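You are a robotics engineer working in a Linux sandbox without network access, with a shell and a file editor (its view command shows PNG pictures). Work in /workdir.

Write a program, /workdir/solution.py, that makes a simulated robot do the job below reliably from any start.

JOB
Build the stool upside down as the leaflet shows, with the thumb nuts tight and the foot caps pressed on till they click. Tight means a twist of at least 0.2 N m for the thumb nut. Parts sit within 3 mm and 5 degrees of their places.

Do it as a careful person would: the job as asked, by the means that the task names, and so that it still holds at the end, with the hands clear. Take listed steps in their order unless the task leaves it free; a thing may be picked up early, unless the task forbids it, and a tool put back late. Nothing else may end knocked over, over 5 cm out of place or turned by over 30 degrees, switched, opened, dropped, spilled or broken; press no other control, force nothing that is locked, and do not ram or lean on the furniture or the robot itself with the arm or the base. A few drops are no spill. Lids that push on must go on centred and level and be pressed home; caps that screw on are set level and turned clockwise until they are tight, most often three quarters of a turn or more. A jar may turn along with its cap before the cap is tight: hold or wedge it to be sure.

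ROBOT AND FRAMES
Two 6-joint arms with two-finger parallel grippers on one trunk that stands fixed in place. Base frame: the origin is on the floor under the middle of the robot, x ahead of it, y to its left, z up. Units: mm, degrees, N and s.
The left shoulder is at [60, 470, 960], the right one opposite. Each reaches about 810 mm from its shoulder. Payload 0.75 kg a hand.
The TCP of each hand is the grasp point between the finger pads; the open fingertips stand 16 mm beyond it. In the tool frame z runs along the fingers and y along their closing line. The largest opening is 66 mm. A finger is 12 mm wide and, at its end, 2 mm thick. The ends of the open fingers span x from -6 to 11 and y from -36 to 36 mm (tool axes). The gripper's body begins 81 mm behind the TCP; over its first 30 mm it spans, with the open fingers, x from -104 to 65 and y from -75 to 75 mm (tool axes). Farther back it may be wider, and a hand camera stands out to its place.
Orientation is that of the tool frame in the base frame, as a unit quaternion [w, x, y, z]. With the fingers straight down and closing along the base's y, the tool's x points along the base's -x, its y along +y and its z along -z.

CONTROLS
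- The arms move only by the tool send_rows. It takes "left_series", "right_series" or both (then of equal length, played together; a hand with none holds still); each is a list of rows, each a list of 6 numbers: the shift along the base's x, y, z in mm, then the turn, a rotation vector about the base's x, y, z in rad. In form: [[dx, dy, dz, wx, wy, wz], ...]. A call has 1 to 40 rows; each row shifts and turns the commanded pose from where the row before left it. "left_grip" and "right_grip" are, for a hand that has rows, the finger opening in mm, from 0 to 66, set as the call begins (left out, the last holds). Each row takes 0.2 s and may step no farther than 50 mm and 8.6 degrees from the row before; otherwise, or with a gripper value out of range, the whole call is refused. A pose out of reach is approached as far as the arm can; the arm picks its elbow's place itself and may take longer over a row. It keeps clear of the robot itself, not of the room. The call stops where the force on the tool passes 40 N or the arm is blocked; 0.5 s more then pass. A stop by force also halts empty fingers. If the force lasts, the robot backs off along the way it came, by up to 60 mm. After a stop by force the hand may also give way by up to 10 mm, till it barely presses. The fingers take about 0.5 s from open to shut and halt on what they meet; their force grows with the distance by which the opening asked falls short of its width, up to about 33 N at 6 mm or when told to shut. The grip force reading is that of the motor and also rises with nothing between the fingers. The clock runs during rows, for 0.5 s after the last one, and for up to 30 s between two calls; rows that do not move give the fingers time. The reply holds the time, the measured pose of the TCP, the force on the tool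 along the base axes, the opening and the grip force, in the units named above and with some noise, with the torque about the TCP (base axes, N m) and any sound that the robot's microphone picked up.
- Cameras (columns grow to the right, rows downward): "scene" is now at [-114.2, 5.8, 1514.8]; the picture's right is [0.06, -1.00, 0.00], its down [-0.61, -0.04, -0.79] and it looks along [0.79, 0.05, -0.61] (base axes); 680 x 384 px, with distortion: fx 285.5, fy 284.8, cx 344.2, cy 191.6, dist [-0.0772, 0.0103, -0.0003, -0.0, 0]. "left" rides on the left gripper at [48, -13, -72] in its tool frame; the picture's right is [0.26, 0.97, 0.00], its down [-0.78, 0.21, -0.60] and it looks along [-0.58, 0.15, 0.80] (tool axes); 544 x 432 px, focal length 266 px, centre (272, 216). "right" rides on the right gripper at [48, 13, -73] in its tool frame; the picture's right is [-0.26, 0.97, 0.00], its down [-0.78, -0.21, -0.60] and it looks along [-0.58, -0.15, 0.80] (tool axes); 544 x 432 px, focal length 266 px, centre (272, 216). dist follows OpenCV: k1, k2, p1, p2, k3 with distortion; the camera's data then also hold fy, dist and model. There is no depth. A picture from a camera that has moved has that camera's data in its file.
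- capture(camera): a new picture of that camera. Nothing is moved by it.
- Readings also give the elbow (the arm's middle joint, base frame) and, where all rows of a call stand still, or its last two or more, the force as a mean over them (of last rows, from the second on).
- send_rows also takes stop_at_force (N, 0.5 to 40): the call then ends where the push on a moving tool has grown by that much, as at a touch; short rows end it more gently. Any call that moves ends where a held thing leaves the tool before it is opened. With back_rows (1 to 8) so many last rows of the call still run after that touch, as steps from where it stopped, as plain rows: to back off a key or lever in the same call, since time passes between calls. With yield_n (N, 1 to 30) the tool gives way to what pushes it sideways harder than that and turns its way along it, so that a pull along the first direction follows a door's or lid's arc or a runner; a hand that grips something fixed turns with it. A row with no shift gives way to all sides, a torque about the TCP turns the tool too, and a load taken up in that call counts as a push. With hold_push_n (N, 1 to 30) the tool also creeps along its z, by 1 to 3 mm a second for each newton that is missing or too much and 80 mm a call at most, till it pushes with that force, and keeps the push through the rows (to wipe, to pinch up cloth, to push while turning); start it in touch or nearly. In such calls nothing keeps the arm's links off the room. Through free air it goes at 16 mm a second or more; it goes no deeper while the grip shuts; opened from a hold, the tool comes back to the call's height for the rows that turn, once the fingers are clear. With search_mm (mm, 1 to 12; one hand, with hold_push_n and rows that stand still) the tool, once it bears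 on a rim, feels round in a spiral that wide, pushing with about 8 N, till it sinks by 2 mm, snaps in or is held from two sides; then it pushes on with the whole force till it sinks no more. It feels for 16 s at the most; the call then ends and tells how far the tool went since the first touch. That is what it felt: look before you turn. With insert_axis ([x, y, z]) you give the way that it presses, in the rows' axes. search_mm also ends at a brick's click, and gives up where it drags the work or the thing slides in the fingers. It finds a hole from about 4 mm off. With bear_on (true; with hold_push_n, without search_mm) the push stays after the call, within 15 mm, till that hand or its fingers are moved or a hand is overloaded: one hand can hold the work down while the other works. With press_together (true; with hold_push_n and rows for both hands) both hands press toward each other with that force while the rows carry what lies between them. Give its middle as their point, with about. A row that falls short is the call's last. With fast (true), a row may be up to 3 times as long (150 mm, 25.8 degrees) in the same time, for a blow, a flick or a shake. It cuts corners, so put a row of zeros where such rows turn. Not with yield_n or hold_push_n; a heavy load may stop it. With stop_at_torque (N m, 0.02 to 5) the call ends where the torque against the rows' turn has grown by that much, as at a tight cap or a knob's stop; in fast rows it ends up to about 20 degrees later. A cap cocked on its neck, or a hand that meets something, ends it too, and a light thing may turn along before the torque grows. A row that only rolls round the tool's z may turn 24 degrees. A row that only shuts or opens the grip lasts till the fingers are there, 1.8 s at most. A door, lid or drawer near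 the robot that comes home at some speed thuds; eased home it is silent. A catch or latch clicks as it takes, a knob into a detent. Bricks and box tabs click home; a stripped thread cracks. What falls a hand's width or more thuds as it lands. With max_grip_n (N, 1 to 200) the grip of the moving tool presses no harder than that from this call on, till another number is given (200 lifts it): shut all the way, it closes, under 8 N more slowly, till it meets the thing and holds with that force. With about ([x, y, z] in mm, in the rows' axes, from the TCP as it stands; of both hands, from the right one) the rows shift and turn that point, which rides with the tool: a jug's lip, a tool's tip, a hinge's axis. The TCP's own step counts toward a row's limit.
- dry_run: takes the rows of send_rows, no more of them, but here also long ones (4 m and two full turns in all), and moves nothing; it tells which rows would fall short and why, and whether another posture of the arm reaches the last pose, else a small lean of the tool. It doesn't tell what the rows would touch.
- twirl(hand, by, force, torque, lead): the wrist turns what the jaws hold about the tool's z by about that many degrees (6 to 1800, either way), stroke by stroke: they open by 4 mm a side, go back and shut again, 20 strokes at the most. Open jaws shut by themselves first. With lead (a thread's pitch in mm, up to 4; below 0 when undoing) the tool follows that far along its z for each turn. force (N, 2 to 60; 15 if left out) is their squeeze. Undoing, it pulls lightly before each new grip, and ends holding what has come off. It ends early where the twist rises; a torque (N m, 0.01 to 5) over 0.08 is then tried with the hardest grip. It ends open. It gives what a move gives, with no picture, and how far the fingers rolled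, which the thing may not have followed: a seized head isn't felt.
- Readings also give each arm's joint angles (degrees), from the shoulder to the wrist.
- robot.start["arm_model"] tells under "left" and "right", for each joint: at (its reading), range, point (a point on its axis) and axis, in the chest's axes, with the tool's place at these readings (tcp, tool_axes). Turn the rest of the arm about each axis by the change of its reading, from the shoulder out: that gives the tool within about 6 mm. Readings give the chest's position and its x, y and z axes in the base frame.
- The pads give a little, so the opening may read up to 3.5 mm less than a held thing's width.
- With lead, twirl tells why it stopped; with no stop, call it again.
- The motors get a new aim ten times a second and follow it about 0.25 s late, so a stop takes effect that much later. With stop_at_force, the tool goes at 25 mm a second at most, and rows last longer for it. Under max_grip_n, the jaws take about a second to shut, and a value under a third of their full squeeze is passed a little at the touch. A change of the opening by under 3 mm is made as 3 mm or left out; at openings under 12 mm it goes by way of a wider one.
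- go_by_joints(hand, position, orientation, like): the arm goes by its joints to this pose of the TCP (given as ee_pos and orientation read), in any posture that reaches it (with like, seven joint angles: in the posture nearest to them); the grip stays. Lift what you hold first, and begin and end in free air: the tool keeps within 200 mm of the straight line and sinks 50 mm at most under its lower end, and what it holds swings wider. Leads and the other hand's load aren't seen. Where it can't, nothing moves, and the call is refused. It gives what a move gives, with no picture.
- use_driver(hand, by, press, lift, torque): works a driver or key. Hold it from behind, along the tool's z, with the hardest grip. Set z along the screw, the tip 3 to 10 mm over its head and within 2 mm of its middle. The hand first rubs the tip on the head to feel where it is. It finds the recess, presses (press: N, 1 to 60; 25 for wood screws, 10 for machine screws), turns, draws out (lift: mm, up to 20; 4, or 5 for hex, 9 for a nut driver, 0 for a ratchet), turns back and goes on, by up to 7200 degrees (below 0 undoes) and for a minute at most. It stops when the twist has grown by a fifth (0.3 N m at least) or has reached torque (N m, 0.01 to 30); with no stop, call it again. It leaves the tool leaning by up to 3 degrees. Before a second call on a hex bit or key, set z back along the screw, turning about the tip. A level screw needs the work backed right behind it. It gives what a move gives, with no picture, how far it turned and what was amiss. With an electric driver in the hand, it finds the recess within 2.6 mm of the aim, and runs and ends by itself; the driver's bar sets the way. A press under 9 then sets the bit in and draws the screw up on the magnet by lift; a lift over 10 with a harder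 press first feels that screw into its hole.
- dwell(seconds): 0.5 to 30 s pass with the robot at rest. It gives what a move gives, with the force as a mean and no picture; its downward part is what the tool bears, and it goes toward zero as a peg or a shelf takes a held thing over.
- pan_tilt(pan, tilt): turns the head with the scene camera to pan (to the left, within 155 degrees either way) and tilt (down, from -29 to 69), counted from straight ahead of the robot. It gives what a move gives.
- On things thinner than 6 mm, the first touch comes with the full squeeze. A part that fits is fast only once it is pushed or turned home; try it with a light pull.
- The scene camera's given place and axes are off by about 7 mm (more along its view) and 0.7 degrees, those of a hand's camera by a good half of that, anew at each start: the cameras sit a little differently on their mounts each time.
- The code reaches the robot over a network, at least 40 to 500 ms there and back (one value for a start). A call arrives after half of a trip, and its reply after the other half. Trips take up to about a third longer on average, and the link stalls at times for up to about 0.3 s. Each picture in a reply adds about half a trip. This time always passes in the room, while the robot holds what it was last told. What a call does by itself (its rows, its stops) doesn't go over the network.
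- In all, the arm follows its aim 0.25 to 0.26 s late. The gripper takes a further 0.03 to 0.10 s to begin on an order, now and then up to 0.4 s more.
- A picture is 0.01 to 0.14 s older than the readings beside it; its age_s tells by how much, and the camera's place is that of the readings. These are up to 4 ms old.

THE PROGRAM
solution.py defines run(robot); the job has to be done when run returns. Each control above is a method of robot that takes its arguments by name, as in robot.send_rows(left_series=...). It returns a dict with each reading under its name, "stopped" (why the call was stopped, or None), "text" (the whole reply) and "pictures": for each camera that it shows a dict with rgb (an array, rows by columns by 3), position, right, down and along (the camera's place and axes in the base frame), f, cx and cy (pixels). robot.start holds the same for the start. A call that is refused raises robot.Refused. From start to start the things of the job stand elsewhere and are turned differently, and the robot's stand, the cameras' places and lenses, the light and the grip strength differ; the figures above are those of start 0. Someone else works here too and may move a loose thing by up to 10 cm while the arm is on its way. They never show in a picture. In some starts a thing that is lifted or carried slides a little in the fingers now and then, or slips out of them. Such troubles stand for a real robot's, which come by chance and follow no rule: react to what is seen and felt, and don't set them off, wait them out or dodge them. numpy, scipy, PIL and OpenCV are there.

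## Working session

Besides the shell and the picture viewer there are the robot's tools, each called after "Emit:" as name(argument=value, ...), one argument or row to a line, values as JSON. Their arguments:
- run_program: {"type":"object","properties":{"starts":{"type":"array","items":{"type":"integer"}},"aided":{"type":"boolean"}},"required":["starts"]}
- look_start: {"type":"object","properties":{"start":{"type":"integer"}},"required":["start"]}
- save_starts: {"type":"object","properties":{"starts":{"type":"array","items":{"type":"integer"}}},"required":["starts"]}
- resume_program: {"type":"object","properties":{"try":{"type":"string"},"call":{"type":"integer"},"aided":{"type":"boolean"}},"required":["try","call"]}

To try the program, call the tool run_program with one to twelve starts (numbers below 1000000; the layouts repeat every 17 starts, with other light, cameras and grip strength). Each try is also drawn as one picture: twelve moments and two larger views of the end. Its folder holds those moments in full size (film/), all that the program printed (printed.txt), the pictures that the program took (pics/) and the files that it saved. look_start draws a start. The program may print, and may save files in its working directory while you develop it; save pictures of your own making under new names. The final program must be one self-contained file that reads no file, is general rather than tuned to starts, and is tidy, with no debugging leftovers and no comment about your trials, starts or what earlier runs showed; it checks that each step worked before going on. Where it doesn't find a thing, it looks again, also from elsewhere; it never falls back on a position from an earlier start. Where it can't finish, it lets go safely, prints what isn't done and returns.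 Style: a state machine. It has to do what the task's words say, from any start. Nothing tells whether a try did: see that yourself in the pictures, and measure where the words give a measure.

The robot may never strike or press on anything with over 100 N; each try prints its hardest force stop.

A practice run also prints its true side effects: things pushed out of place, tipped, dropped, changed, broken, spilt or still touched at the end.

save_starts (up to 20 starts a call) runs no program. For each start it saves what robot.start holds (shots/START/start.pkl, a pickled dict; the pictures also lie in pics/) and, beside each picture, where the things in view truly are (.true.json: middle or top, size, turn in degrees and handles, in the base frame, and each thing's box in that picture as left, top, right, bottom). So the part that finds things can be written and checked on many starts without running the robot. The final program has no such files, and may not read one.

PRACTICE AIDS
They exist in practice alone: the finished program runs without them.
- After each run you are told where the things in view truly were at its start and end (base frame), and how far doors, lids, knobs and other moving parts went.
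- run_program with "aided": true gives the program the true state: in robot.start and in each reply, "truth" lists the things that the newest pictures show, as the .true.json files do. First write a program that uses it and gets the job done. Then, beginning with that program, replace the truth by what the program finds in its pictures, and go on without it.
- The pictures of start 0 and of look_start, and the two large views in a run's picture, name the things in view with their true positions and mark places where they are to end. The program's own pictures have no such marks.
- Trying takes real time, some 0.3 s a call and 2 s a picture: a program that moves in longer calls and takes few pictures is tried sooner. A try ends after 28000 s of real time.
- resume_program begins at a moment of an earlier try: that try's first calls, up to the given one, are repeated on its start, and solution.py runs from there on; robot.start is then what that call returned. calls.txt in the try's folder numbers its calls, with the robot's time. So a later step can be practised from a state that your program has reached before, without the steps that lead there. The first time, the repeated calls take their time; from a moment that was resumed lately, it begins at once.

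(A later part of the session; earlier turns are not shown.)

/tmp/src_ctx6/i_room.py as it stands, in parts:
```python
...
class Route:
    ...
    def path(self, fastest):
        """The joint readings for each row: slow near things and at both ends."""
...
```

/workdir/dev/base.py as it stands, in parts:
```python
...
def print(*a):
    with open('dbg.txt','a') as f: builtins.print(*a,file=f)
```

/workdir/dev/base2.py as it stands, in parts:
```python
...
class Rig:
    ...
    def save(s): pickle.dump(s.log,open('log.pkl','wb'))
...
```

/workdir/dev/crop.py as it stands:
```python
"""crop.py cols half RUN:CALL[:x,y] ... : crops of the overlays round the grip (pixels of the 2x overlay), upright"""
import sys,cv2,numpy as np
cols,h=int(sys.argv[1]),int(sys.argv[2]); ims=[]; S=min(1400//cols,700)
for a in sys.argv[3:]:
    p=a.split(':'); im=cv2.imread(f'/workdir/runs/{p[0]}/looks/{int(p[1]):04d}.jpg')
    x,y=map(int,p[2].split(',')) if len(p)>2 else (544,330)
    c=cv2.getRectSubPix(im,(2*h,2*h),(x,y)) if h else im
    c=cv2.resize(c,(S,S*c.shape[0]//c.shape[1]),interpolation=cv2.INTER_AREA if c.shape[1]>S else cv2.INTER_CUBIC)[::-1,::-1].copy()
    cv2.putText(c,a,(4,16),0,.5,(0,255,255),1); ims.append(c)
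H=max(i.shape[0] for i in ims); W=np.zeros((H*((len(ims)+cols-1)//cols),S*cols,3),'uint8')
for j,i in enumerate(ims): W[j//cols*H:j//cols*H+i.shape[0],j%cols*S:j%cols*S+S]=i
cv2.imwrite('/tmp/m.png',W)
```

```bash
cd /workdir; cat src/i_room.py src/d_kin.py; cat dev/lg.sh dev/st.sh dev/p_caps.py; ls dev | tr '\n' ' '
```

```text
# ---------------------------------------------------------------- keeping clear

ROBOT = Kind("robot", 0, [(-400, 190, -700, 700, 0, 835), (-60, 135, 400, 540, 835, 1020), (-60, 135, -540, -400, 835, 1020)])
BODY_BEADS = [*((0, y, -97, 19) for y in np.linspace(-58, 58, 7)), (-80, 0, -118, 31), (-42, 0, -120, 26), (35, 0, -103, 22),
              (0, 0, -135, 38), (0, 0, -170, 36), (0, 0, -200, 38)]
FOREARM_SHARES, FOREARM_RADIUS = np.linspace(0.12, 0.85, 7), 30.0
DETOURS = grid((0, 60, 130, 220), (-90, 0, 90), (0, 40, 90, 150, 220))


def hand_beads(arm, width):
    """Spheres (x, y, z, radius) that fill the hand, in the tool's frame."""
    beads = [*BODY_BEADS, (48, -13 * arm.side, -83, 17)]
    for depth, side in itertools.product((1.3, 4.5, 9, 15, 22, 31, 42, 55, 70), (1, -1)):
        radius = 1.15 + 0.17 * depth
        for x in np.linspace(-1.9 - 0.363 * depth + radius, 8.2 + 0.2 * depth - radius, 3):
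            beads.append((x, side * (width / 2 + 0.1 * depth + radius), 16.3 - depth, radius))
    return np.array(beads)


def thing_beads(kind, pose):
    """Spheres that fill a thing at this pose."""
    beads = []
    for box in kind.boxes:
        radius = np.ptp(box, axis=1).min() / 2
        axes = [np.linspace(low + radius, high - radius, math.ceil((high - low - 2 * radius) / 20) + 1) for low, high in box]
        beads += [(*point, radius) for point in pose(grid(*axes))]
    return np.array(beads)


def awkwardness(q):
    """The cost of a posture: stretched out, with the wrist straight, or near a joint's end."""
    cost = beyond(-q[..., 2], -50, 12) + beyond(-q[..., 2], -28, 1.5) + beyond(-q[..., 4], -35, 7) + beyond(abs(q[..., 3]), 70, 30)
    cost += np.sum(beyond(q, JOINT_HIGH - 16, 4) + beyond(-q, -JOINT_LOW - 16, 4), -1)
    return np.where(np.isnan(cost), np.inf, cost)


class Room:
    """What stands in the way of an arm."""

    def __init__(self, solids, floor=-np.inf):
        self.solids, self.floor = solids, floor

    @staticmethod
    def of(world, without=None):
        standing = [(t.kind, t.place) for t in world.things if t is not without and not isinstance(t.bearer, Arm)]
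        return Room([(ROBOT, Pose()), *standing], world.table.place.t[2])

    def gaps(self, points):
        """How far each point is from the nearest thing, 100 mm at most."""
        flat = points.reshape(-1, 3)
        gaps = np.minimum(flat[:, 2] - self.floor, 100)
        for kind, place in self.solids:
            corners = place(kind.corners)
            near = np.arange(len(flat))
            for axis in (2, 1, 0):
                values = flat[near, axis]
                near = near[(values > corners[:, axis].min() - 70) & (values < corners[:, axis].max() + 70)]
            local = place.inv(flat[near])[:, None]
            out = np.maximum(kind.boxes[..., 0] - local, local - kind.boxes[..., 1])
            gaps[near] = np.minimum(gaps[near], np.min(np.linalg.norm(np.maximum(out, 0), axis=2) + np.minimum(out.max(2), 0), 1))
        return gaps.reshape(points.shape[:-1])

    def crowding(self, points, radii):
        """The cost of spheres lying nearer to things than is safe; the larger ones need more room."""
        want = 1.2 + 0.45 * radii
        short = np.max(1 - (self.gaps(points) - radii) / want, -1)
        return beyond(short, 0, 0.35) + beyond(short, 0.85, 0.05)

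    def rate(self, arm, q, beads):
        """The cost of each posture, with the hand and the forearm among the things."""
        cost = awkwardness(q)
        fair = cost < 25
        cost[fair] += self.crowding(*arm_beads(arm, q[fair], beads))
        return cost


def arm_beads(arm, q, beads):
    """The centres and radii of the spheres of the hand and the forearm."""
    links = Links(arm.shoulder, q)
    forearm = links.wrist[..., None, :] + FOREARM_SHARES[:, None] * (links.elbow - links.wrist)[..., None, :]
    return np.concatenate([links.tool(beads[:, :3]), forearm], -2), np.r_[beads[:, 3], np.full(len(FOREARM_SHARES), FOREARM_RADIUS)]


class Route:
    """A way for an arm from where it is to a posture, by two points at most that are raised or drawn in."""

    def __init__(self, room, arm, goal, beads, upright=None):
        self.room, self.arm, self.beads, self.upright = room, arm, beads, upright
        start, goal = arm.q + arm.errors[OFFSETS], goal + arm.errors[OFFSETS]
        lowest = start[1] if arm.pinned(start) else -np.inf
        highest = max(goal[1], lowest) if arm.pinned(goal) else np.inf
        outs, ins = self._detours(start, lowest, highest), self._detours(goal, lowest, highest)
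        leaving, arriving = self._cost(self._between(start, outs, 9)), self._cost(self._between(ins, goal, 9))
        tips = [Links(arm.shoulder, q).tool.t for q in (outs, ins)]
        least = leaving[:, None] + arriving + np.linalg.norm(tips[0][:, None] - tips[1], axis=2)
        best, corners = np.inf, (start, goal)
        for i, j in np.transpose(np.unravel_index(np.argsort(least, axis=None)[:400], least.shape)):
            if least[i, j] > 0.8 * best:
                break
            cost = leaving[i] + arriving[j] + self._cost(self._between(outs[i], ins[j], self._count(outs[i], ins[j], 3.0)))
            if cost < best:
                best, corners = cost, (start, outs[i], ins[j], goal)
        path = np.vstack([self._between(a, b, self._count(a, b, 1.0)) for a, b in zip(corners, corners[1:])])
        self.q = np.array(arm.within_strength(path - arm.errors[OFFSETS])) + arm.errors[OFFSETS]
        self.steps, self.gaps = self._measure(self.q)

    def _detours(self, q, lowest, highest):
        shoulder = self.arm.shoulder
        tool = Links(shoulder, q).tool
        shifts = DETOURS[1:] @ about(2, heading(shoulder - tool.t)).T
        found = solve_joints(shoulder, Pose(np.tile(tool.r, (len(shifts), 1, 1)), tool.t + shifts), q)
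        found = with_shoulder_at(shoulder, found, np.clip(found[:, 1], lowest, highest))
        found = found[awkwardness(found) < 12 + awkwardness(q)]
        return np.vstack([q, found[np.unique((found / 2).round(), axis=0, return_index=True)[1]]])

    @staticmethod
    def _count(a, b, degrees):
        return int(np.max(abs(b - a) * (1, 1, 1, 0.5, 0.5, 0.3)) / degrees) + 3

    def _between(self, a, b, count):
        """Postures from a to b, with the wrist turned so that what has to stay upright does."""
        q = a[..., None, :] + np.linspace(0, 1, count)[:, None] * (b - a)[..., None, :]
        if self.upright is None:
            return q
        links = Links(self.arm.shoulder, q)
        up = links.tool.r @ self.upright
        righting = unit(np.cross(up, Z)) * np.arccos(np.minimum(up[..., 2:], 1))
        r = turn(righting.reshape(-1, 3)).reshape(links.tool.r.shape) @ links.tool.r
        righted = solve_joints(self.arm.shoulder, Pose(r, links.wrist + HAND * r[..., 2]), q)
        return np.where(np.isnan(righted), q, righted)

    def _measure(self, q):
        points, radii = arm_beads(self.arm, q, self.beads)
        return np.linalg.norm(np.diff(points, axis=-3), axis=-1).max(-1), np.min(self.room.gaps(points) - radii, -1)

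    def _cost(self, q):
        steps, gaps = self._measure(q)
        danger = beyond(-gaps, -30, 10) + 8 * beyond(-gaps, -10, 3) + 0.2 * awkwardness(q)
        beyond_strength = np.maximum(-np.diff(q[..., 1]), 0) * self.arm.pinned(q[..., 1:, :])
        return np.sum(steps * (1 + (danger[..., 1:] + danger[..., :-1]) / 2) + 2000 * beyond_strength, -1)

    def path(self, fastest):
        """The joint readings for each row: slow near things and at both ends."""
        way = np.r_[0, np.cumsum(self.steps)]
        speed = np.clip(10 + 0.9 * ndimage.minimum_filter1d(self.gaps, 9), 12, fastest)
        speed = np.minimum(speed, 5 + np.sqrt(22 * np.minimum(way, way[-1] - way)))
        times = np.r_[0, np.cumsum(2 * self.steps / (speed[1:] + speed[:-1]))]
        marks = np.linspace(0, times[-1], int(times[-1]) + 2)[1:]
        return list(np.transpose([np.interp(marks, times, angles) for angles in self.q.T]) - self.arm.errors[OFFSETS])


# ---------------------------------------------------------------- the arm's links

SIDES = {"left": 1, "right": -1}
UPPER_ARM, FOREARM, HAND = np.array([59.55, 0, 300.0]), 300.0, 199.72
TOOL_AXES = np.array([-Z, Y, X]).T
DOWN = np.diag([-1.0, 1.0, -1.0])
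JOINT_LOW = np.array([-175, -104, 2, -175, -105, -175.0])
JOINT_HIGH = np.array([175, 70, 178, 175, 126, 175.0])
STRAIGHTEST = 20.0


class Links:
    """Where the links of an arm lie, for one set of angles or an array of them."""

    def __init__(self, shoulder, q):
        waist = about(2, q[..., 0])
        self.shoulder = shoulder
        self.elbow = shoulder + waist @ about(1, q[..., 1]) @ UPPER_ARM
        fore = waist @ about(1, q[..., 1] + q[..., 2] - 90)
        self.wrist = self.elbow + FOREARM * fore[..., 0]
        hand = fore @ about(0, q[..., 3]) @ about(1, q[..., 4])
        self.tool = Pose(hand @ about(0, q[..., 5]) @ TOOL_AXES, self.wrist + HAND * hand[..., 0])
        self.frames = waist, fore, hand

    @property
    def axes(self):
        waist, fore, hand = self.frames
        return np.array([Z, waist[:, 1], waist[:, 1], fore[:, 0], hand[:, 1], hand[:, 0]])

    @property
    def pivots(self):
        return np.array([self.shoulder, self.shoulder, self.elbow, self.wrist, self.wrist, self.wrist])

    def rates(self, point):
        """The shift of a point on the hand and its turn, for each degree of each joint."""
        axes = self.axes
        return np.radians(np.c_[np.cross(axes, point - self.pivots), axes].T)

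    def moments(self, point):
        """The torque on each joint, in N m, of one newton hung from this point."""
        axes, levers = self.axes, point - self.pivots
        return (levers[:, 0] * axes[:, 1] - levers[:, 1] * axes[:, 0]) / 1000

    def loads(self):
        """The torque of the arm's own weight on each joint, in N m."""
        upper = 7.8 * self.moments(0.3 * self.shoulder + 0.7 * self.elbow) * (1, 1, 0, 0, 0, 0)
        fore = 7.4 * self.moments(0.37 * self.elbow + 0.63 * self.wrist) * (1, 1, 1, 0, 0, 0)
        return upper + fore + 7.0 * self.moments(self.tool((-10, 0, -122)))

    def burden(self, weight, point):
        """The torque on the shoulder's lifting joint, in N m, with this weight hung from this point."""
        hung = ((8.2, self.elbow), (4.66, self.wrist), (7.0, self.tool((-10, 0, -122))), (weight, point))
        return sum(newtons * np.sum((at - self.shoulder) * self.frames[0][..., 0], -1) for newtons, at in hung) / 1000


def solve_joints(shoulder, tool, near=None):
    """The angles that give this pose, elbow up; not numbers where the wrist is out of reach."""
    d = tool.t - HAND * tool.r[..., 2] - shoulder
    span, upper = np.linalg.norm(d, axis=-1), np.linalg.norm(UPPER_ARM)
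    span = np.where((span > 100) & (span < upper + FOREARM - 0.5), span, np.nan)
    rise = np.degrees(np.arcsin(d[..., 2] / span))
    kink = math.degrees(math.atan2(UPPER_ARM[0], UPPER_ARM[2]))
    at_shoulder = np.degrees(np.arccos((upper ** 2 + span ** 2 - FOREARM ** 2) / (2 * upper * span)))
    at_wrist = np.degrees(np.arccos((FOREARM ** 2 + span ** 2 - upper ** 2) / (2 * FOREARM * span)))
    q1, q2, pitch = heading(d), 90 - kink - rise - at_shoulder, at_wrist - rise
    m = (about(2, q1) @ about(1, pitch)).swapaxes(-1, -2) @ tool.r @ TOOL_AXES.T
    wrist = np.degrees([np.arctan2(m[..., 1, 0], -m[..., 2, 0]), np.arccos(np.clip(m[..., 0, 0], -1, 1)),
                        np.arctan2(m[..., 0, 1], m[..., 0, 2])])
    q = np.stack([q1, q2, pitch + 90 - q2, *wrist], -1)
    return q if near is None else near + wrap(q - near)


def with_shoulder_at(shoulder, q, angle):
    """The posture with this angle of the lifting joint that keeps the tool's attitude and, as far as can be, its height."""
    links, moved = Links(shoulder, q), np.array(q)
    moved[..., 1] = angle
    drop = (Links(shoulder, moved).elbow - links.wrist)[..., 2] / FOREARM
    moved[..., 2] = np.maximum(np.degrees(np.arcsin(np.clip(drop, -1, 1))) + 90 - angle, STRAIGHTEST)
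    return solve_joints(shoulder, links.tool.shifted(Links(shoulder, moved).wrist - links.wrist), q)
#!/bin/bash
# lg.sh RUN_startS from to [width]
awk -v a=$2 -v b=$3 '$1>=a && $1<=b' /workdir/runs/$1/dbg.txt | sed -E 's/ +/ /g; s/([0-9]\.[0-9])[0-9]+/\1/g; s/\[ /[/g; s/ \]/]/g; s/-0\.0?([] ])/0\1/g; s/ 0\.0?([] ])/ 0\1/g' | grep -v "nut/cap\|sighting" | cut -c1-${4:-150}
#!/bin/bash
# st.sh RUN : short status of all starts of a run
for d in /workdir/runs/$1_start*; do echo "## $(basename $d) $(tail -1 $d/dbg.txt | cut -c1-12) $(tail -2 $d/printed.txt | tr '\n' ' ' | cut -c1-150)"; grep -h "UPSET" $d/dbg.txt | cut -c1-${2:-130}; done
_slots=stool_slots
def stool_slots(g):
    s=_slots(g); return s[:4]+s[-4:]
an1.py an2.py an3.py an4.py an5.py an6.py an7.py an8.py ba1.py ba2.py ba3.pkl ba3.py ba3b.pkl ba4.py base.py base2.py build.py crop.py e1.py e2.py e3.py e4.py ed.py f1.py f2.py f3.py f4.py feel.py fing.pkl fing2.pkl harness.py kin.py lg.sh lib.py mktruth.py mktruth2.py models.py mont.py p_caps.py plot.py st.sh t1.py t2.py t3.py t4.py t5.py t6.py t7.py t8.py t9.py top.py topview.py truth.pkl x1.py x2.py x3.py x4.py x5.py x6.py x7.py xlib.py 
```

```bash
cd /workdir; dev/st.sh 025; dev/lg.sh 025_start2 243 270 200
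```

```text
## 025_start0  440  915.8  Not done: cap, cap, cap, cap. 
 339  607.4 UPSET CHECK Upset('the cap does not sit right')
## 025_start1  199  298.7  Not done: leg, cap, cap, cap, cap. 
  90  131.7 UPSET PICK Upset('the leg is not where it was')
  96  146.4 UPSET PICK Upset('the leg is not seen clearly')
 102  157.9 UPSET PICK Upset('the leg is not where it was')
 198  293.9 UPSET CHECK Upset('the leg does not sit right')
## 025_start2  267  433.3  Not done: leg, cap, cap, cap, cap. 
  25   42.1 UPSET PICK Upset('the nut is not seen clearly')
 261  427.3 UPSET FIT Upset('the arm was held up')
 264  430.3 UPSET SET_DOWN Upset('the arm was held up')
 267  433.3 UPSET SET_DOWN Upset('the arm was held up')
## 025_start3  494  707.2  The stool is built. 
  82  130.6 UPSET PICK Upset('the leg is not where it was')
 163  241.3 UPSET CHECK Upset('the leg does not sit right')
 242  349.4 UPSET CHECK Upset('the leg does not sit right')
## 025_start5  360  518.2  Not done: cap, cap, cap. 
 186  282.4 UPSET FIT Upset('the arm was held up')
 193  291.0 UPSET SET_DOWN Upset('out of reach')
 244  379.6 UPSET PICK Upset('the cap is not where it was')
 359  514.9 UPSET FIT Upset('the cap does not go on')
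## 025_start9  450  886.4  Not done: cap, cap, cap. 
 192  351.5 UPSET PICK Upset('the leg is not where it was')
 310  527.2 UPSET FIT Upset('out of reach')
 333  562.8 UPSET FIT Upset('stopped in row 9 (left hand): the held thing left the tool; the commanded pose is now the measured on
 243 393.7 look l [0. 0 0. 0 0. 0] seat 0.2 leg 0.8 | held 0.8 [-3.0 -0.7 -5.1 1.3 -2.5 -0.2]
 246 398.9 follow l 9 miss [0.0 0 -0.1 0.2 0 -0.2] F [4.7 1. -1.]
 247 398.9 look l [0 0.3 0.3 -0.1 0 0.0] seat 0.2 leg 0.6
 247 398.9 === CHOOSE cpu 33 21:42:51
 247 398.9 direct leg [705.6 349.9 739.7] -> [610.8 142.8 761.0] left 13.1 apart 10.9
 247 398.9 === PICK cpu 35 21:42:53
 247 398.9 PICK leg [705.6 349.9 739.7] left cost 13.1 tilt 55 to [610.8 142.8 761.0] slot
 247 398.9 route l to [640.5 313.3 918.2] q [-29. 35. 84. 67. 50. 81.] length 550 least gap 31.2
 249 411.3 follow l 15 miss [0 0 0 -0.2 0 -0.1] F [3.1 -2.1 -1.7]
 250 411.3 look l [0.6 0.5 0.1 0 0.1 0.1] seat 1.0 leg 0.7 stra 0.7
 251 413.6 follow l 6 miss [0.0 0.1 -0.3 -0.4 0.1 0.1] F [-4. 2. 0.1]
 252 413.6 look l [0 0 0 0 0.0 0] leg 0.6
 253 415.5 follow l 4 miss [0.1 0.1 -0.2 -0.4 0 0.0] F [-3.8 1.4 1.7]
 254 415.5 look l [-0.1 0 0.1 0 0. 0] leg 0.6
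 255 416.7 nudge [0.0 -1.1 0.5 0.3 -0.1 -0.4] by [-1.3 -3.7 1.9] exp [0.0 -1.0 0.5 0 0 0] got [-0.1 -2.3 0.3 0 0.0 -0.3]
 256 417.7 nudge [0.2 1.2 0.2 0.2 -0.1 -0.1] by [1.6 3.7 0.4] exp [0.3 1.1 0 0.2 0.1 0] got [0.9 2.1 0.5 0.1 0 0]
 257 419.1 gripped leg 15.8 23.6 [1.0 0.4 0.2 0 0.3 0]
 258 421.3 follow l 7 miss [0.0 0.1 0 0.3 0 -0.1] F [-2.5 1.1 -10.]
 259 421.3 look l [0. 0 0. 0 0. 0] leg 0.6 stra 0 | held 0.6 [-1.6 -0.2 -1.7 0 -1.2 0.1]
 259 421.3 === FIT cpu 36 21:43:09
 259 421.3 route l to [604.2 158.9 942.9] q [-15. 47. 55. -58. 71. -87.] length 1179 least gap 24.7
 260 426.5 >> send_rows ['left hand out of reach, approached as far as the arm can: row 18 (row 18: joint 5 at its end (1 is at the shoulder); short by 6.0 mm and 3.0 degrees)']
 260 426.5 follow l 39 miss [-0.3 -1.9 5.8 83.7 51.8 117.0] F [2.2 -1.4 -8.9]
 261 427.3 UPSET FIT Upset('the arm was held up')
 261 427.3 === REGROUP cpu 37 21:43:14
 262 427.3 look l [0.6 -1.7 -0.1 -0.2 0 0] leg 0.5 stra 0.6 stra 0.8 | held 0.5 [-0.8 -0.3 -1.1 0 -0.4 0.1]
 262 427.3 === SET_DOWN cpu 38 21:43:16
 262 427.3 route l to [539.3 428.3 903.3] q [-24. 41. 75. 50. 93. 55.] length 500 least gap 7.6
 263 429.5 >> send_rows ['left hand out of reach, approached as far as the arm can: row 1 (row 1: joint 5 at its end (1 is at the shoulder); short by 8.0 mm and 1.0 degrees)']
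 263 429.5 follow l 21 miss [8.1 3.8 -13.0 -24.5 29.9 -25.6] F [4.9 -1.2 -8.1]
 264 430.3 UPSET SET_DOWN Upset('the arm was held up')
 264 430.3 === REGROUP cpu 38 21:43:18
 265 430.3 look l [0.0 0 0 0 0 0] leg 0.5 stra 0.9 stra 0.8 | held 0.5 [0.0 -0.2 0 0 0 0.1]
 265 430.3 === SET_DOWN cpu 40 21:43:20
 265 430.3 route l to [539.4 428.3 903.3] q [-24. 41. 75. 50. 93. 55.] length 504 least gap 7.7
 266 432.5 >> send_rows ['left hand out of reach, approached as far as the arm can: row 1 (row 1: joint 5 at its end (1 is at the shoulder); short by 6.0 mm and 1.0 degrees)']
 266 432.5 follow l 21 miss [7.3 3.9 -13.1 -25.2 30.3 -26.1] F [2.4 0.4 -8.5]
 267 433.3 UPSET SET_DOWN Upset('the arm was held up')
 267 433.3 === REGROUP cpu 40 21:43:22
 267 433.3 route l to [300. 600. 1060.] q [30. -18. 109. 14. 144. 17.] length 769 least gap -7.9
```

```bash
cd /workdir; dev/lg.sh 025_start5 172 200 190; echo; dev/lg.sh 025_start9 296 336 190 | grep -v "feel\|nudge"
```

```text
 172 265.2 follow r 11 miss [0.1 0 -0.2 0.5 0 -0.2] F [-5.3 -2.1 0.8]
 173 265.2 look r [0.0 -0.2 0.2 0.1 0 0] leg 0.7
 174 267.4 follow r 6 miss [0.0 0 -0.1 0.3 -0.2 -0.2] F [-5.2 -1.9 0.5]
 175 267.4 look r [0 0 0 0 0 0.0] leg 0.7
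 176 269.2 follow r 4 miss [0.0 0.6 -0.8 0.2 0.3 -0.3] F [-5.4 -1.6 -0.2]
 177 269.2 look r [0.1 0 0 0.0 0 0] leg 0.6
 178 270.4 nudge [0.0 -0.2 2.9 0.1 -0.2 0.2] by [-0.2 3.3 7.8] exp [0.5 0.2 2.6 0 0.2 0] got [1.7 -0.1 2.9 -0.1 0.2 0.3]
 179 271.4 nudge [-1.6 -0.1 0 0.3 -0.5 0] by [-1.3 3.5 1.8] exp [-1.4 -0.1 0 0 0.1 -0.3] got [-1.5 3.0 0.1 0 0.1 0]
 180 272.4 nudge [0 -3.2 0 0.4 -0.7 0] by [2.0 -5.7 1.6] exp [0.2 -3. 0 -0.1 0.3 0] got [0.3 -2.5 0.3 -0.1 0.2 0]
 181 273.8 gripped leg 15.7 33.1 [0.7 0.7 0.3 -0.4 0.8 0]
 182 276.1 follow r 7 miss [-0.1 -0.2 -0.5 0 0.1 -0.2] F [-4.1 -1.3 -8.6]
 183 276.1 look r [0. 0 0. 0 0. 0] leg 0.6 | held 0.6 [-1.1 2.7 -0.9 -0.5 -1.2 -1.1]
 183 276.1 === FIT cpu 22 21:41:30
 183 276.1 route r to [567.6 -46.9 942.1] q [27. 54. 44. 56. 63. 100.] length 1272 least gap 22.7
 184 280.8 >> send_rows ['right hand out of reach, approached as far as the arm can: row 16 (row 16: joint 5 at its end (1 is at the shoulder); short by 6.0 mm and 4.0 degrees)']
 185 281.6 >> send_rows ['right hand out of reach, approached as far as the arm can: row 1 (row 1: joint 5 at its end (1 is at the shoulder); short by 21.0 mm and 6.0 degrees)']
 185 281.6 follow r 42 miss [3.2 0 1.3 -90.3 62.6 -141.6] F [-0.5 0 -7.4]
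 186 282.4 UPSET FIT Upset('the arm was held up')
 186 282.4 === REGROUP cpu 23 21:41:35
 187 282.4 in hand 0.5 -> 0.5 [0.0 0.1 0 0 0.0 -0.1]
 187 282.4 look r [0.2 0.3 0 0 0 0] wash 0.8 leg 0.5 | held 0.5 [-3.0 0.1 -4.2 0.1 -2.1 -0.1]
 187 282.4 === SET_DOWN cpu 24 21:41:37
 187 282.4 route r to [539.8 -335.3 901.9] q [33. 55. 51. -49. 108. -58.] length 118 least gap 25.1
 188 286.0 follow r 6 miss [0 0.1 0.5 0.1 -0.1 -0.2] F [1.3 0.9 -7.1]
 189 286.0 look r [0. 0 0. 0 0. 0] leg 0.6 | held 0.6 [0 -0.1 -0.3 0 0 0]
 190 287.8 follow r 4 miss [0.1 0 0.4 0 0 0.1] F [0.6 0.2 -7.]
 190 287.8 lower [-2.2 -0.4 4.8 -0.2 0.2 0] pent [0. 0 0.] F [0.6 0.2 -7.]
 191 288.8 nudge [2.2 0.4 -4.8 0 0. 0] by [6.8 -1.8 0] exp [2.2 0.5 -5.1 0.1 0.6 0.3] got [3.5 0.9 -3.4 0.1 0.2 0.3]
 191 288.8 lower [1.2 0.4 1.4 -0.1 0.5 0.3] pent [-0.7 -0.6 -1.3] F [-5.7 -4. -6.9]
 193 291.0 UPSET SET_DOWN Upset('out of reach')
 193 291.0 === REGROUP cpu 25 21:41:43
 196 295.3 follow r 7 miss [0.1 0 -0.7 0 0.3 0] F [1.7 2.2 -1.8]
 197 295.3 look r [0.3 -0.2 -0.3 0 0.0 0] leg 0.6
 197 295.3 === CHOOSE cpu 25 21:41:46
 197 295.3 direct leg [536.7 -347.4 738.1] -> [573.6 -27.0 760.0] right 22.6 apart 9.3
 197 295.3 === PICK cpu 27 21:41:48
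 197 295.3 PICK leg [536.7 -347.4 738.1] right cost 13.6 tilt 15 to [499.9 -349.9 738.0] spot
 197 295.3 route r to [510.6 -347.4 953.2] q [18. 14. 94. -5. 58. -160.] length 339 least gap 13.9
 198 302.4 follow r 12 miss [-0.1 -0.4 0 -0.2 0.2 0.2] F [0. 0.6 1.3]
 199 302.4 look r [-0.9 0.2 0.2 0 0 0.1] wash 0.6 leg 0.6 nut 0.9 wash 1.0 wash 0.9 wash 0.9
 200 305.0 follow r 7 miss [0 0 0.4 -0.2 -0.1 0.2] F [-1.6 0 1.1]

 298 507.8 follow l 5 miss [0.0 0.1 0.1 0 -0.3 -0.2] F [-4.2 5.6 -1.3]
 298 507.8 === CHECK cpu 35 21:45:08
 299 507.8 look l [-0.2 0.2 0.1 0 0 0] seat 0.5 leg 0.7 stra 0.8 stra 0.8 cap 0.8
 299 507.8 CHECK cap 0.8 [-0.4 -1.2 -5.2 3.2 1.1 -0.7]
 299 507.8 route l to [348.6 98.7 1076.6] q [-51. 27. 49. 0 104. -81.] length 200 least gap 36.5
 300 513.1 follow l 7 miss [0.2 -0.4 0.4 -0.2 0 0.1] F [-1.3 0.7 -1.8]
 301 513.1 look l [-0.1 0.1 0 0.1 0 0] seat 0.6 leg 1.0 leg 0.6 stra 0.7 stra 0.8 cap 0.3 cap 0.6 cap 0.5
 301 513.1 CHECK again cap 0.6 [0.6 -0.1 -1.8 5.6 0.7 -0.3]
 301 513.1 === CHOOSE cpu 35 21:45:13
 301 513.1 direct cap [484.6 363.4 739.0] -> [606.9 117.4 921.0] left 6.6 apart 7.3
 301 513.1 === PICK cpu 35 21:45:13
 301 513.1 PICK cap [484.6 363.4 739.0] left cost 6.6 tilt 35 to [606.9 117.4 921.0] slot
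 301 513.1 route l to [486.4 399.6 800.6] q [5. 36. 97. -41. 60. -57.] length 569 least gap 29.3
 302 518.2 follow l 15 miss [-0.1 -0.2 0.6 0 -0.7 -0.1] F [-4.1 -0.5 0.5]
 303 518.2 look l [0.5 0.2 -0.3 0 -0.1 0] stra 0.5 stra 0.6 cap 0.6 cap 0.3
 304 520.6 follow l 4 miss [0.0 0 0.1 0 -0.2 0.2] F [-3.3 -0.9 1.]
 305 520.6 look l [0.1 0 -0.1 0 0 0] stra 0.3 stra 0.6 cap 0.5
 306 522.7 follow l 3 miss [-0.1 -0.1 0.1 0 -0.3 0] F [-3.5 1.7 1.8]
 307 522.7 look l [0 0.1 0 0 0 0] stra 0.4 stra 0.5 cap 0.5
 308 524.8 gripped cap 21.2 27.9 [1.0 -1.1 0 0.1 -0.3 0]
 309 527.2 follow l 7 miss [0.0 0 -0.1 0 0.2 0.1] F [3.4 -1. -2.]
 310 527.2 in hand 0.4 -> 0.8 [-1.2 1.4 4.2 -1.8 2.8 -1.2]
 310 527.2 look l [0 0.2 0 0 0 0] stra 0.6 stra 0.6 cap 0.8 cap 0.2 | held 0.8 [-2.7 1.2 5.5 -1.8 1.6 -1.0]
 310 527.2 === FIT cpu 36 21:45:24
 310 527.2 UPSET FIT Upset('out of reach')
 310 527.2 === REGROUP cpu 36 21:45:24
 311 527.2 look l [0.0 0 0.0 0 0 0] stra 0.6 stra 0.7 cap 0.8 cap 0.3 | held 0.8 [0 0 0 0.1 0 0.0]
 311 527.2 === SET_DOWN cpu 37 21:45:25
 312 527.2 look l [0.0 0 0.0 0 0 0] stra 0.6 stra 0.6 cap 0.9 cap 0.2 | held 0.9 [0.0 0 0 0 0 0]
 313 531.5 follow l 6 miss [0.2 0.2 -0.2 0.2 0.3 0] F [0.8 0.8 1.5]
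 313 531.5 lower [-0.2 1.4 5.3 0 0.2 0] pent [0. 0 0.] F [0.8 0.8 1.5]
 314 532.7 lower [-0.7 -0.7 -2.3 0 0.9 -0.2] pent [0.5 0 0.2] F [-3.5 0.4 1.8]
 315 533.9 lower [0.4 -0.3 -6.1 0 0.5 -0.3] pent [0.1 0.4 0] F [-1. 0.8 1.3]
 318 538.5 follow l 5 miss [0.0 0.1 -0.3 0 0.2 0] F [-0.2 -0.8 -2.5]
 319 538.5 look l [0.1 0 0.1 0 0 0] stra 0.4 stra 0.6 cap 0.5 cap 0.1
 319 538.5 === CHOOSE cpu 37 21:45:34
 319 538.5 direct cap [486.7 361.4 739.1] -> [606.8 117.4 921.1] left 7.9 apart 7.8
 319 538.5 === PICK cpu 37 21:45:34
 319 538.5 PICK cap [486.7 361.4 739.1] left cost 7.9 tilt 35 to [606.8 117.4 921.1] slot
 319 538.5 route l to [489.0 392.7 804.2] q [4. 36. 96. -41. 61. 123.] length 251 least gap 25.8
 320 545.3 follow l 9 miss [0.0 0.2 -0.1 0 0 -0.4] F [-3.5 -0.6 0.4]
 321 545.3 look l [-0.1 0.6 -0.5 0 0 0] seat 0.4 leg 0.7 leg 0.2 stra 0.5 stra 0.4 cap 0.4 cap 0.2
 322 547.9 follow l 4 miss [-0.1 0.1 -0.2 0.3 0.2 -0.4] F [1.4 -0.5 0.8]
 323 547.9 look l [0.1 -0.1 0.1 0 0 0] seat 0.4 leg 0.6 leg 0.2 stra 0.4 cap 0.5
 324 550.2 follow l 3 miss [-0.1 0 0 -0.2 -0.3 0.2] F [0.7 0.2 2.]
 325 550.2 look l [0.1 0.1 -0.2 0 0 0] seat 0.3 leg 0.7 leg 0 stra 0.3 cap 0.3
 329 556.0 gripped cap 21.2 28.1 [-0.9 0 -0.8 0.1 0.5 -0.3]
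 330 558.4 follow l 7 miss [0 -0.4 0.3 0 -0.1 0] F [3.1 -0.4 -2.6]
 331 558.4 in hand 0.4 -> 0.5 [-1.8 0.7 2.7 -1.3 -0.5 -0.7]
 331 558.4 look l [0 -0.1 0 0 0 0] seat 0.5 leg 0.5 stra 0.4 stra 0.6 cap 0.4 cap 0.2 | held 0.4 [-0.3 0 0.6 -0.5 1.2 0.1]
 331 558.4 === FIT cpu 39 21:45:50
 331 558.4 route l to [599.8 118.2 992.4] q [-40. 48. 34. 24. 70. -45.] length 456 least gap 26.5
 332 561.6 >> send_rows ['stopped in row 9 (left hand): the held thing left the tool; the commanded pose is now the measured one']
 333 562.8 UPSET FIT Upset('stopped in row 9 (left hand): the held thing left the tool; the commanded pose is now the measured one')
 333 562.8 === REGROUP cpu 39 21:45:53
 336 567.7 follow l 7 miss [0.0 0 0 0.1 0.2 -0.1] F [-0.8 0.9 -2.]
```

```bash
cd /workdir; python3 dev/crop.py 3 0 025_start9:307 025_start9:310 025_start9:319 025_start9:325 025_start9:331 025_start9:337; python3 -c "
from PIL import Image; im=Image.open('/tmp/m.png'); print(im.size); im.thumbnail((1400,1400)); im.save('/tmp/m.png')"; grep -v "^Not" runs/025_start9/printed.txt | head; ls runs/025_start9
```

```text
(1398, 740)
calls.pkl
calls.txt
dbg.txt
film
film.png
looks
pics
printed.txt
solution.py
start.pkl
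states
```

View /tmp/m.png

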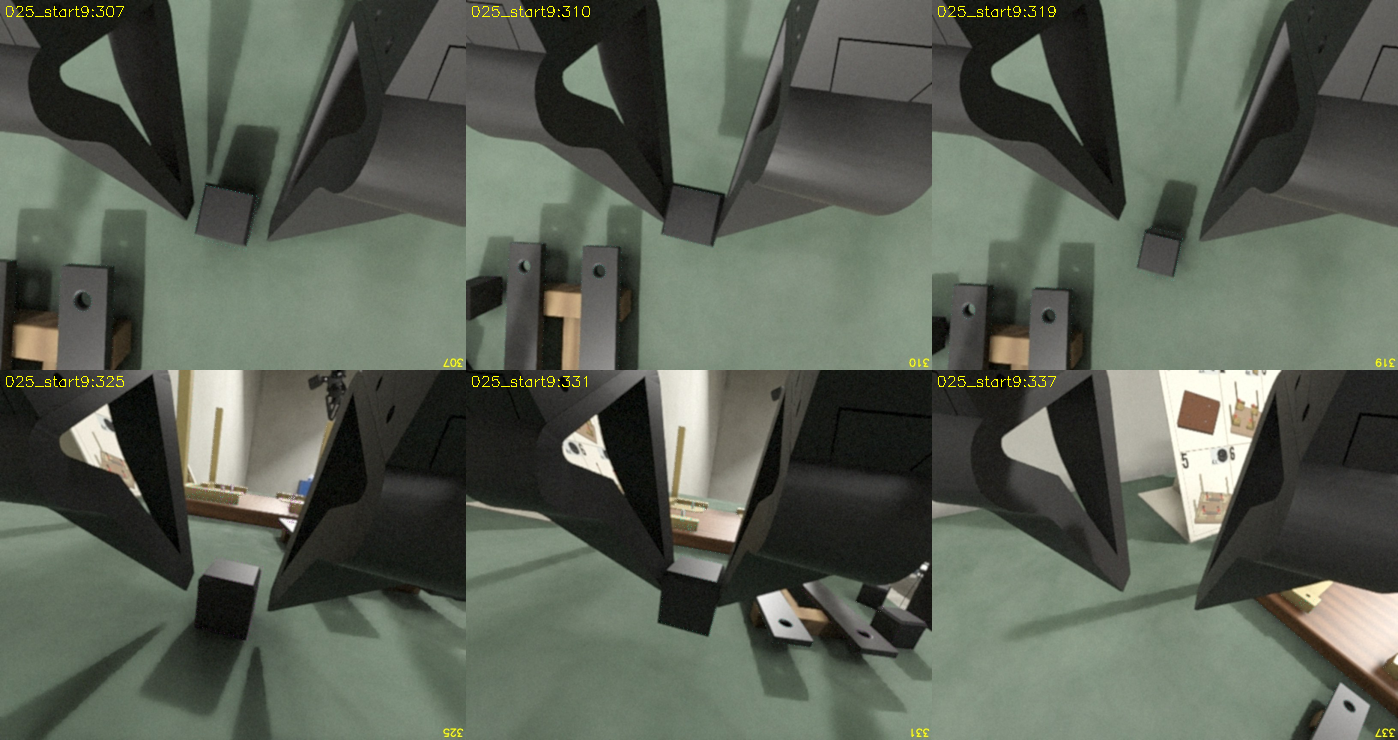

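```bash
cd /workdir; cat dev/lib.py | head -70; cat dev/harness.py | head -120; cat src/c_fit.py
```

```text
import glob,pickle,json,os,sys
for _f in sorted(glob.glob('/workdir/src/[a-x]_*.py')): exec(compile(open(_f).read(),_f,'exec'))
exec(open("/workdir/dev/models.py").read())
np.set_printoptions(precision=2,suppress=True,linewidth=200)
def q2R(q): return Rotation.from_quat([q[1],q[2],q[3],q[0]]).as_matrix()
def crude_block(p):
    m=(p.paint['finger']>0.5).astype('uint8'); m=cv2.morphologyEx(m,cv2.MORPH_OPEN,np.ones((5,5)))
    n,l,st,_=cv2.connectedComponentsWithStats(m)
    p.blocked=cv2.dilate(np.isin(l,[i for i in range(1,n) if st[i,4]>9000]).astype('uint8'),np.ones((9,9)))
def draw(p,items,k=2,cam=None):
    im=cv2.resize(p.rgb.astype('uint8'),None,fx=k,fy=k,interpolation=cv2.INTER_CUBIC)
    for e,pose in items:
        uv=p.project(pose(e.points),cam); r=e.misfit(p,pose,cam)
        for u,rr in zip(uv,r):
            x,y=((u+.5)*k).astype(int)
            if 0<=x<im.shape[1] and 0<=y<im.shape[0]: im[y,x]=(0,255,255) if abs(rr)<.7 else (255,0,255)
    return im
def tile(ims,out,cols=2,rot=True):
    ims=[i[::-1,::-1] if rot else i for i in ims]
    h=max(i.shape[0] for i in ims);w=max(i.shape[1] for i in ims);rows=(len(ims)+cols-1)//cols
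    W=np.zeros((h*rows,w*cols,3),'uint8')
    for j,i in enumerate(ims): W[j//cols*h:j//cols*h+i.shape[0],j%cols*w:j%cols*w+i.shape[1]]=i
    cv2.imwrite(out,W[...,::-1])
def load_views(run):
    L=pickle.load(open(run+'/log.pkl','rb')); V=[]; last=L[0][1]
    for tag,r in L:
        if 'left_ee_pos' in r: last=r; ltag=tag
        if tag=='cap':
            for c,d in r['pictures'].items():
                if c!='scene': V.append((c,d,last,ltag))
    return L,V
def cam_fit(p,bodies,scheds=((30,12),(20,6),(10,3),(5,1.5),(3,.7),(3,.5)),sig=np.r_[15,15,15,.08,.08,.08]):
    P0=p.pose
    for reach,sc in scheds:
        E=[(Edges(p,[q for q in m if reach<12 or q.paint!='steel'],ps,reach,[b for b in bodies if b[0] is not m or b[1] is not ps]),ps) for m,ps in bodies]
        base=p.pose; w=np.concatenate([e.weight for e,_ in E])**.5
        def res(x):
            c=base.nudged(x); r=np.concatenate([e.misfit(p,ps,c) for e,ps in E])/sc
            return np.r_[w*np.sign(r)*np.sqrt(np.log1p(r*r)),c.minus(P0)/sig]
        p.pose=base.nudged(optimize.least_squares(res,np.zeros(6),x_scale=[1,1,1,.005,.005,.005],max_nfev=12).x)
    return E
def zoom(p,items,centre,half=(45,35),k=8,found=True):
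    x0,y0=(np.array(centre)-half).astype(int); w,h=2*half[0],2*half[1]
    A=np.array([[1/k,0,x0+.5/k-.5],[0,1/k,y0+.5/k-.5]])
    im=cv2.warpAffine(p.rgb,A,(w*k,h*k),flags=cv2.INTER_CUBIC|cv2.WARP_INVERSE_MAP); im=np.clip(255*(np.clip(im,0,255)/255)**.8,0,255).astype('uint8')
    T=lambda u:tuple(int(round(a)) for a in (u-(x0,y0)+.5)*k-.5)
    for e,pose in items:
        for u,m in zip(p.project(pose(e.points)),e.pixels):
            if abs(u-centre).max()<400:
                if found: cv2.circle(im,T(m),1,(255,0,255),-1)
                cv2.circle(im,T(u),1,(0,255,255),-1)
    return im
def calls(run):
    out=[]; f=open(f'/workdir/runs/{run}/calls.pkl','rb')
    while True:
        try: out.append(pickle.load(f))
        except EOFError: return out
def pics_of(run):
    return [(kw['camera'],r['pictures'][kw['camera']]) for _,n,kw,r in calls(run) if n=='capture']
def paintmap(p):
    im=np.zeros(p.rgb.shape)
    for k,c in dict(green=(0,110,0),wood=(200,60,0),gold=(255,230,0),steel=(150,150,150)).items(): im+=p.paint[k][...,None]*c
    b=p.paint['black'][...,None]; return np.clip(im*(1-b)+b*np.array([0,60,255]),0,255).astype('uint8')
def gam(p): return np.clip(255*(p.rgb/255)**.7,0,255).astype('uint8')
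def track(run):
    """per call: hand, q before, q after, aim before, aim after, aim path, reply"""
    out=[]; cmd={}; q={}
    sh={n:np.array([60,470*s,960.]) for n,s in SIDES.items()}; sg={n:np.array([-s,1,1,-s,1,-s]) for n,s in SIDES.items()}
    for c,n,kw,r in calls(run):
        if n=='capture': continue

# ---- development harness (not part of the final program)
import pickle, builtins, time, sys, types, os, traceback
np.set_printoptions(precision=2,suppress=True,linewidth=250)
RESUME=None; STOP_AT=None
class _S: calls=0; pics=0; now=0.; truth=[]; looks=0; cpu=0.
def dbg(*a):
    with open('dbg.txt','a') as f: builtins.print('%4d %6.1f'%(_S.calls,_S.now),*a,file=f)
def extra(r): return [l for l in r['text'].split('\n') if l and not l.startswith(('left_','right_','time','chest','head','stops so far')) and 'joints allow a turn' not in l]
def dbg_look(cell,p,near,support):
    os.makedirs('looks',exist_ok=True)
    k=2; im=cv2.resize(np.clip(255*(p.rgb/255)**.75,0,255).astype('uint8'),None,fx=k,fy=k,interpolation=cv2.INTER_CUBIC)
    for t in cell.world.things:
        if not t.shape: continue
        pts=[]
        for part in t.shape:
            pts.append(Edges._sample(part,t.place.inv(p.pose.t),p.f/5.)[2])
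        W=t.place(np.vstack(pts)); W=W[p.pose.inv(W)[:,2]>15]
        if not len(W): continue
        u=p.project(W); u=((u[p.shows(u)]+.5)*k).astype(int); s=support.get(t)
        im[u[:,1],u[:,0]]=(255,255,255) if s is None else (0,255,255) if s>.45 else (255,0,255)
    cv2.putText(im,str(_S.calls),(5,25),0,.8,(255,255,0),2)
    cv2.imwrite('looks/%04d.jpg'%_S.calls,im[...,::-1],[cv2.IMWRITE_JPEG_QUALITY,88])
class Tap:
    def __init__(s,robot):
        s._r=robot; s.start=robot.start; s.Refused=robot.Refused; pickle.dump(robot.start,open('start.pkl','wb'))
    def __getattr__(s,name):
        if name.startswith('_'): raise AttributeError(name)
        f=getattr(s._r,name)
        def call(**kw):
            try: r=f(**kw)
            except s.Refused as e: _S.calls+=1; dbg('    >> REFUSED',name,e); raise
            _S.calls+=1; _S.now=r.get('time',_S.now)
            if r.get('truth'): _S.truth=r['truth']
            keep={k:v for k,v in r.items() if k!='pictures'}
            if name=='capture': keep['pictures']={c:{k:(cv2.imencode('.png',v)[1] if k=='rgb' and KEEP_PICS else None if k=='rgb' else v) for k,v in d.items()} for c,d in r['pictures'].items()}
            with open('calls.pkl','ab') as fh: pickle.dump((_S.calls,name,kw,keep),fh)
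            if name not in('capture','dry_run') and extra(r): dbg('    >>',name,extra(r))
            return r
        return call
KEEP_PICS=False
class _P(pickle.Pickler):
    def persistent_id(s,o):
        if isinstance(o,Tap): return ('robot',)
        if isinstance(o,type) and globals().get(o.__name__) is o and not o.__module__.startswith(('scipy','numpy')): return ('g',o.__name__)
        if isinstance(o,enum.Enum): return ('e',type(o).__name__,o.name)
        if isinstance(o,Kind): return ('g',next(k for k,v in globals().items() if v is o))
def save_state(obj,tag=''):
    os.makedirs('states',exist_ok=True)
    with open('states/%d.pkl'%_S.calls,'wb') as f: _P(f).dump((_S.calls,_S.now,obj))
    dbg('===',tag,'cpu %.0f'%time.process_time(),time.strftime('%H:%M:%S'))
    if STOP_AT and STOP_AT(obj): obj.state=State.GIVE_UP; obj.give_up=lambda:State.GIVE_UP
def load_state(path,robot):
    class U(pickle.Unpickler):
        def persistent_load(s,i): return robot if i[0]=='robot' else globals()[i[1]] if i[0]=='g' else globals()[i[1]][i[2]]
    _S.calls,_S.now,obj=U(open(path,'rb')).load(); return obj
def resume(robot):
    job=load_state(RESUME,robot)
    if 'PATCH' in globals(): PATCH(job)
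    job.run()
def D(t): return t*[1,1,1,57.3,57.3,57.3]


# ---------------------------------------------------------------- fitting shapes to pictures

class Edges:
    """Points on a shape's edges, each with the line in a picture on which it was found."""

    def __init__(self, picture, shape, pose, reach, screens=(), step=3.0):
        eye = pose.inv(picture.pose.t)
        found = [self._sample(part, eye, picture.f / step) for part in shape]
        self.part = np.concatenate([np.full(len(f[0]), k) for k, f in enumerate(found)])
        self.edge, self.along, self.points, tangents, self.outline = (np.concatenate(c) for c in zip(*found))
        world = pose(self.points)
        self.pixels = picture.project(world)
        keep = picture.shows(self.pixels) & (picture.pose.inv(world)[:, 2] > 15)
        for other, place in [(shape, pose), *screens]:
            index = np.flatnonzero(keep)
            local, other_eye = place.inv(world[index]), place.inv(picture.pose.t)
            for part in other:
                if isinstance(part, Solid):
                    keep[index[part.hides(local, other_eye)]] = False
        ahead = picture.project(pose(self.points + 0.05 * tangents))
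        normals = unit((ahead - self.pixels)[:, ::-1] * (1, -1))
        inward = np.array([part.centre for part in shape])[self.part] - self.points
        inward = picture.project(pose(self.points + 0.05 * unit(inward))) - self.pixels
        self.normals = normals * -np.sign(np.sum(normals * inward, 1))[:, None]
        self.shift, self.weight = np.zeros((2, len(world)))
        self._keep(keep)
        paints = np.array([part.paint for part in shape])[self.part]
        for paint in np.unique(paints):
            k = paints == paint
            self.shift[k], self.weight[k] = picture.seek(self.pixels[k], self.normals[k], self.outline[k], paint, reach)
        self.expected, self.rim = len(self.points), (self.points[self.outline], self.normals[self.outline])
        self._keep(self.weight > 0.05)
        self.pixels = self.pixels + self.normals * self.shift[:, None]

    @staticmethod
    def _sample(part, eye, density):
        index, outline = part.edges(eye)
        a, b = part.starts[index], part.ends[index]
        length = np.minimum(np.linalg.norm(unit(a - eye) - unit(b - eye), axis=1) * density, 60)
        ends = np.cumsum(length)
        total = length.sum()
        count = max(int(total), min(int(2.5 * total), 20))
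        marks = (np.arange(count) + 0.5) * total / max(count, 1)
        k = np.searchsorted(ends, marks)
        along = 1 - (ends[k] - marks) / length[k]
        return index[k], along, a[k] + along[:, None] * (b - a)[k], unit(b - a)[k], outline[k]

    def _keep(self, keep):
        for name in ("part", "edge", "along", "points", "outline", "pixels", "normals", "shift", "weight"):
            setattr(self, name, getattr(self, name)[keep])

    def misfit(self, picture, pose, camera=None):
        return np.sum((picture.project(pose(self.points), camera) - self.pixels) * self.normals, 1)

    def support(self, picture, pose):
        """The share of the edges in view that the picture bears out."""
        return np.sum((abs(self.misfit(picture, pose)) < 1.0) & (self.weight > 0.2)) / max(self.expected, 1)

    def equations(self, picture, pose, scale):
        """Normal equations for a shift and turn of the shape; a common thickening of its outline is left free."""
        world = pose(self.points)
        seen = picture.pose.inv(world)
        slope = np.c_[self.normals, -np.sum(self.normals * seen[:, :2], 1) / seen[:, 2]] * picture.f / seen[:, 2:]
        slope = slope @ picture.pose.r.T
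        rows = np.c_[slope, np.cross(world - pose.t, slope), self.outline]
        misfit = self.misfit(picture, pose)
        weight = self.weight / (1 + (misfit / scale) ** 2) / (0.6 * max(scale, 0.5)) ** 2
        weight *= (1 + len(weight) / 12) ** -0.6
        normal, pull = rows.T @ (rows * weight[:, None]), rows.T @ (weight * misfit)
        share = normal[:6, 6] / (normal[6, 6] + 0.25 ** -2)
        return normal[:6, :6] - np.outer(share, normal[6, :6]), pull[:6] - share * pull[6]
```

```bash
cd /workdir; python3 - <<'E'
from PIL import Image
ims=[Image.open(f'runs/025_start9/looks/{k}.jpg') if __import__('os').path.exists(f'runs/025_start9/looks/{k}.jpg') else Image.open(f'runs/025_start9/looks/{k:04d}.jpg') for k in (303,307,321,325)]
print(ims[0].size)
w,h=ims[0].size
m=Image.new('RGB',(2*w,2*h))
for i,im in enumerate(ims): m.paste(im,((i%2)*w,(i//2)*h))
m.thumbnail((1400,1400)); m.save('/tmp/m.png')
E
```

```text
(1088, 864)
```

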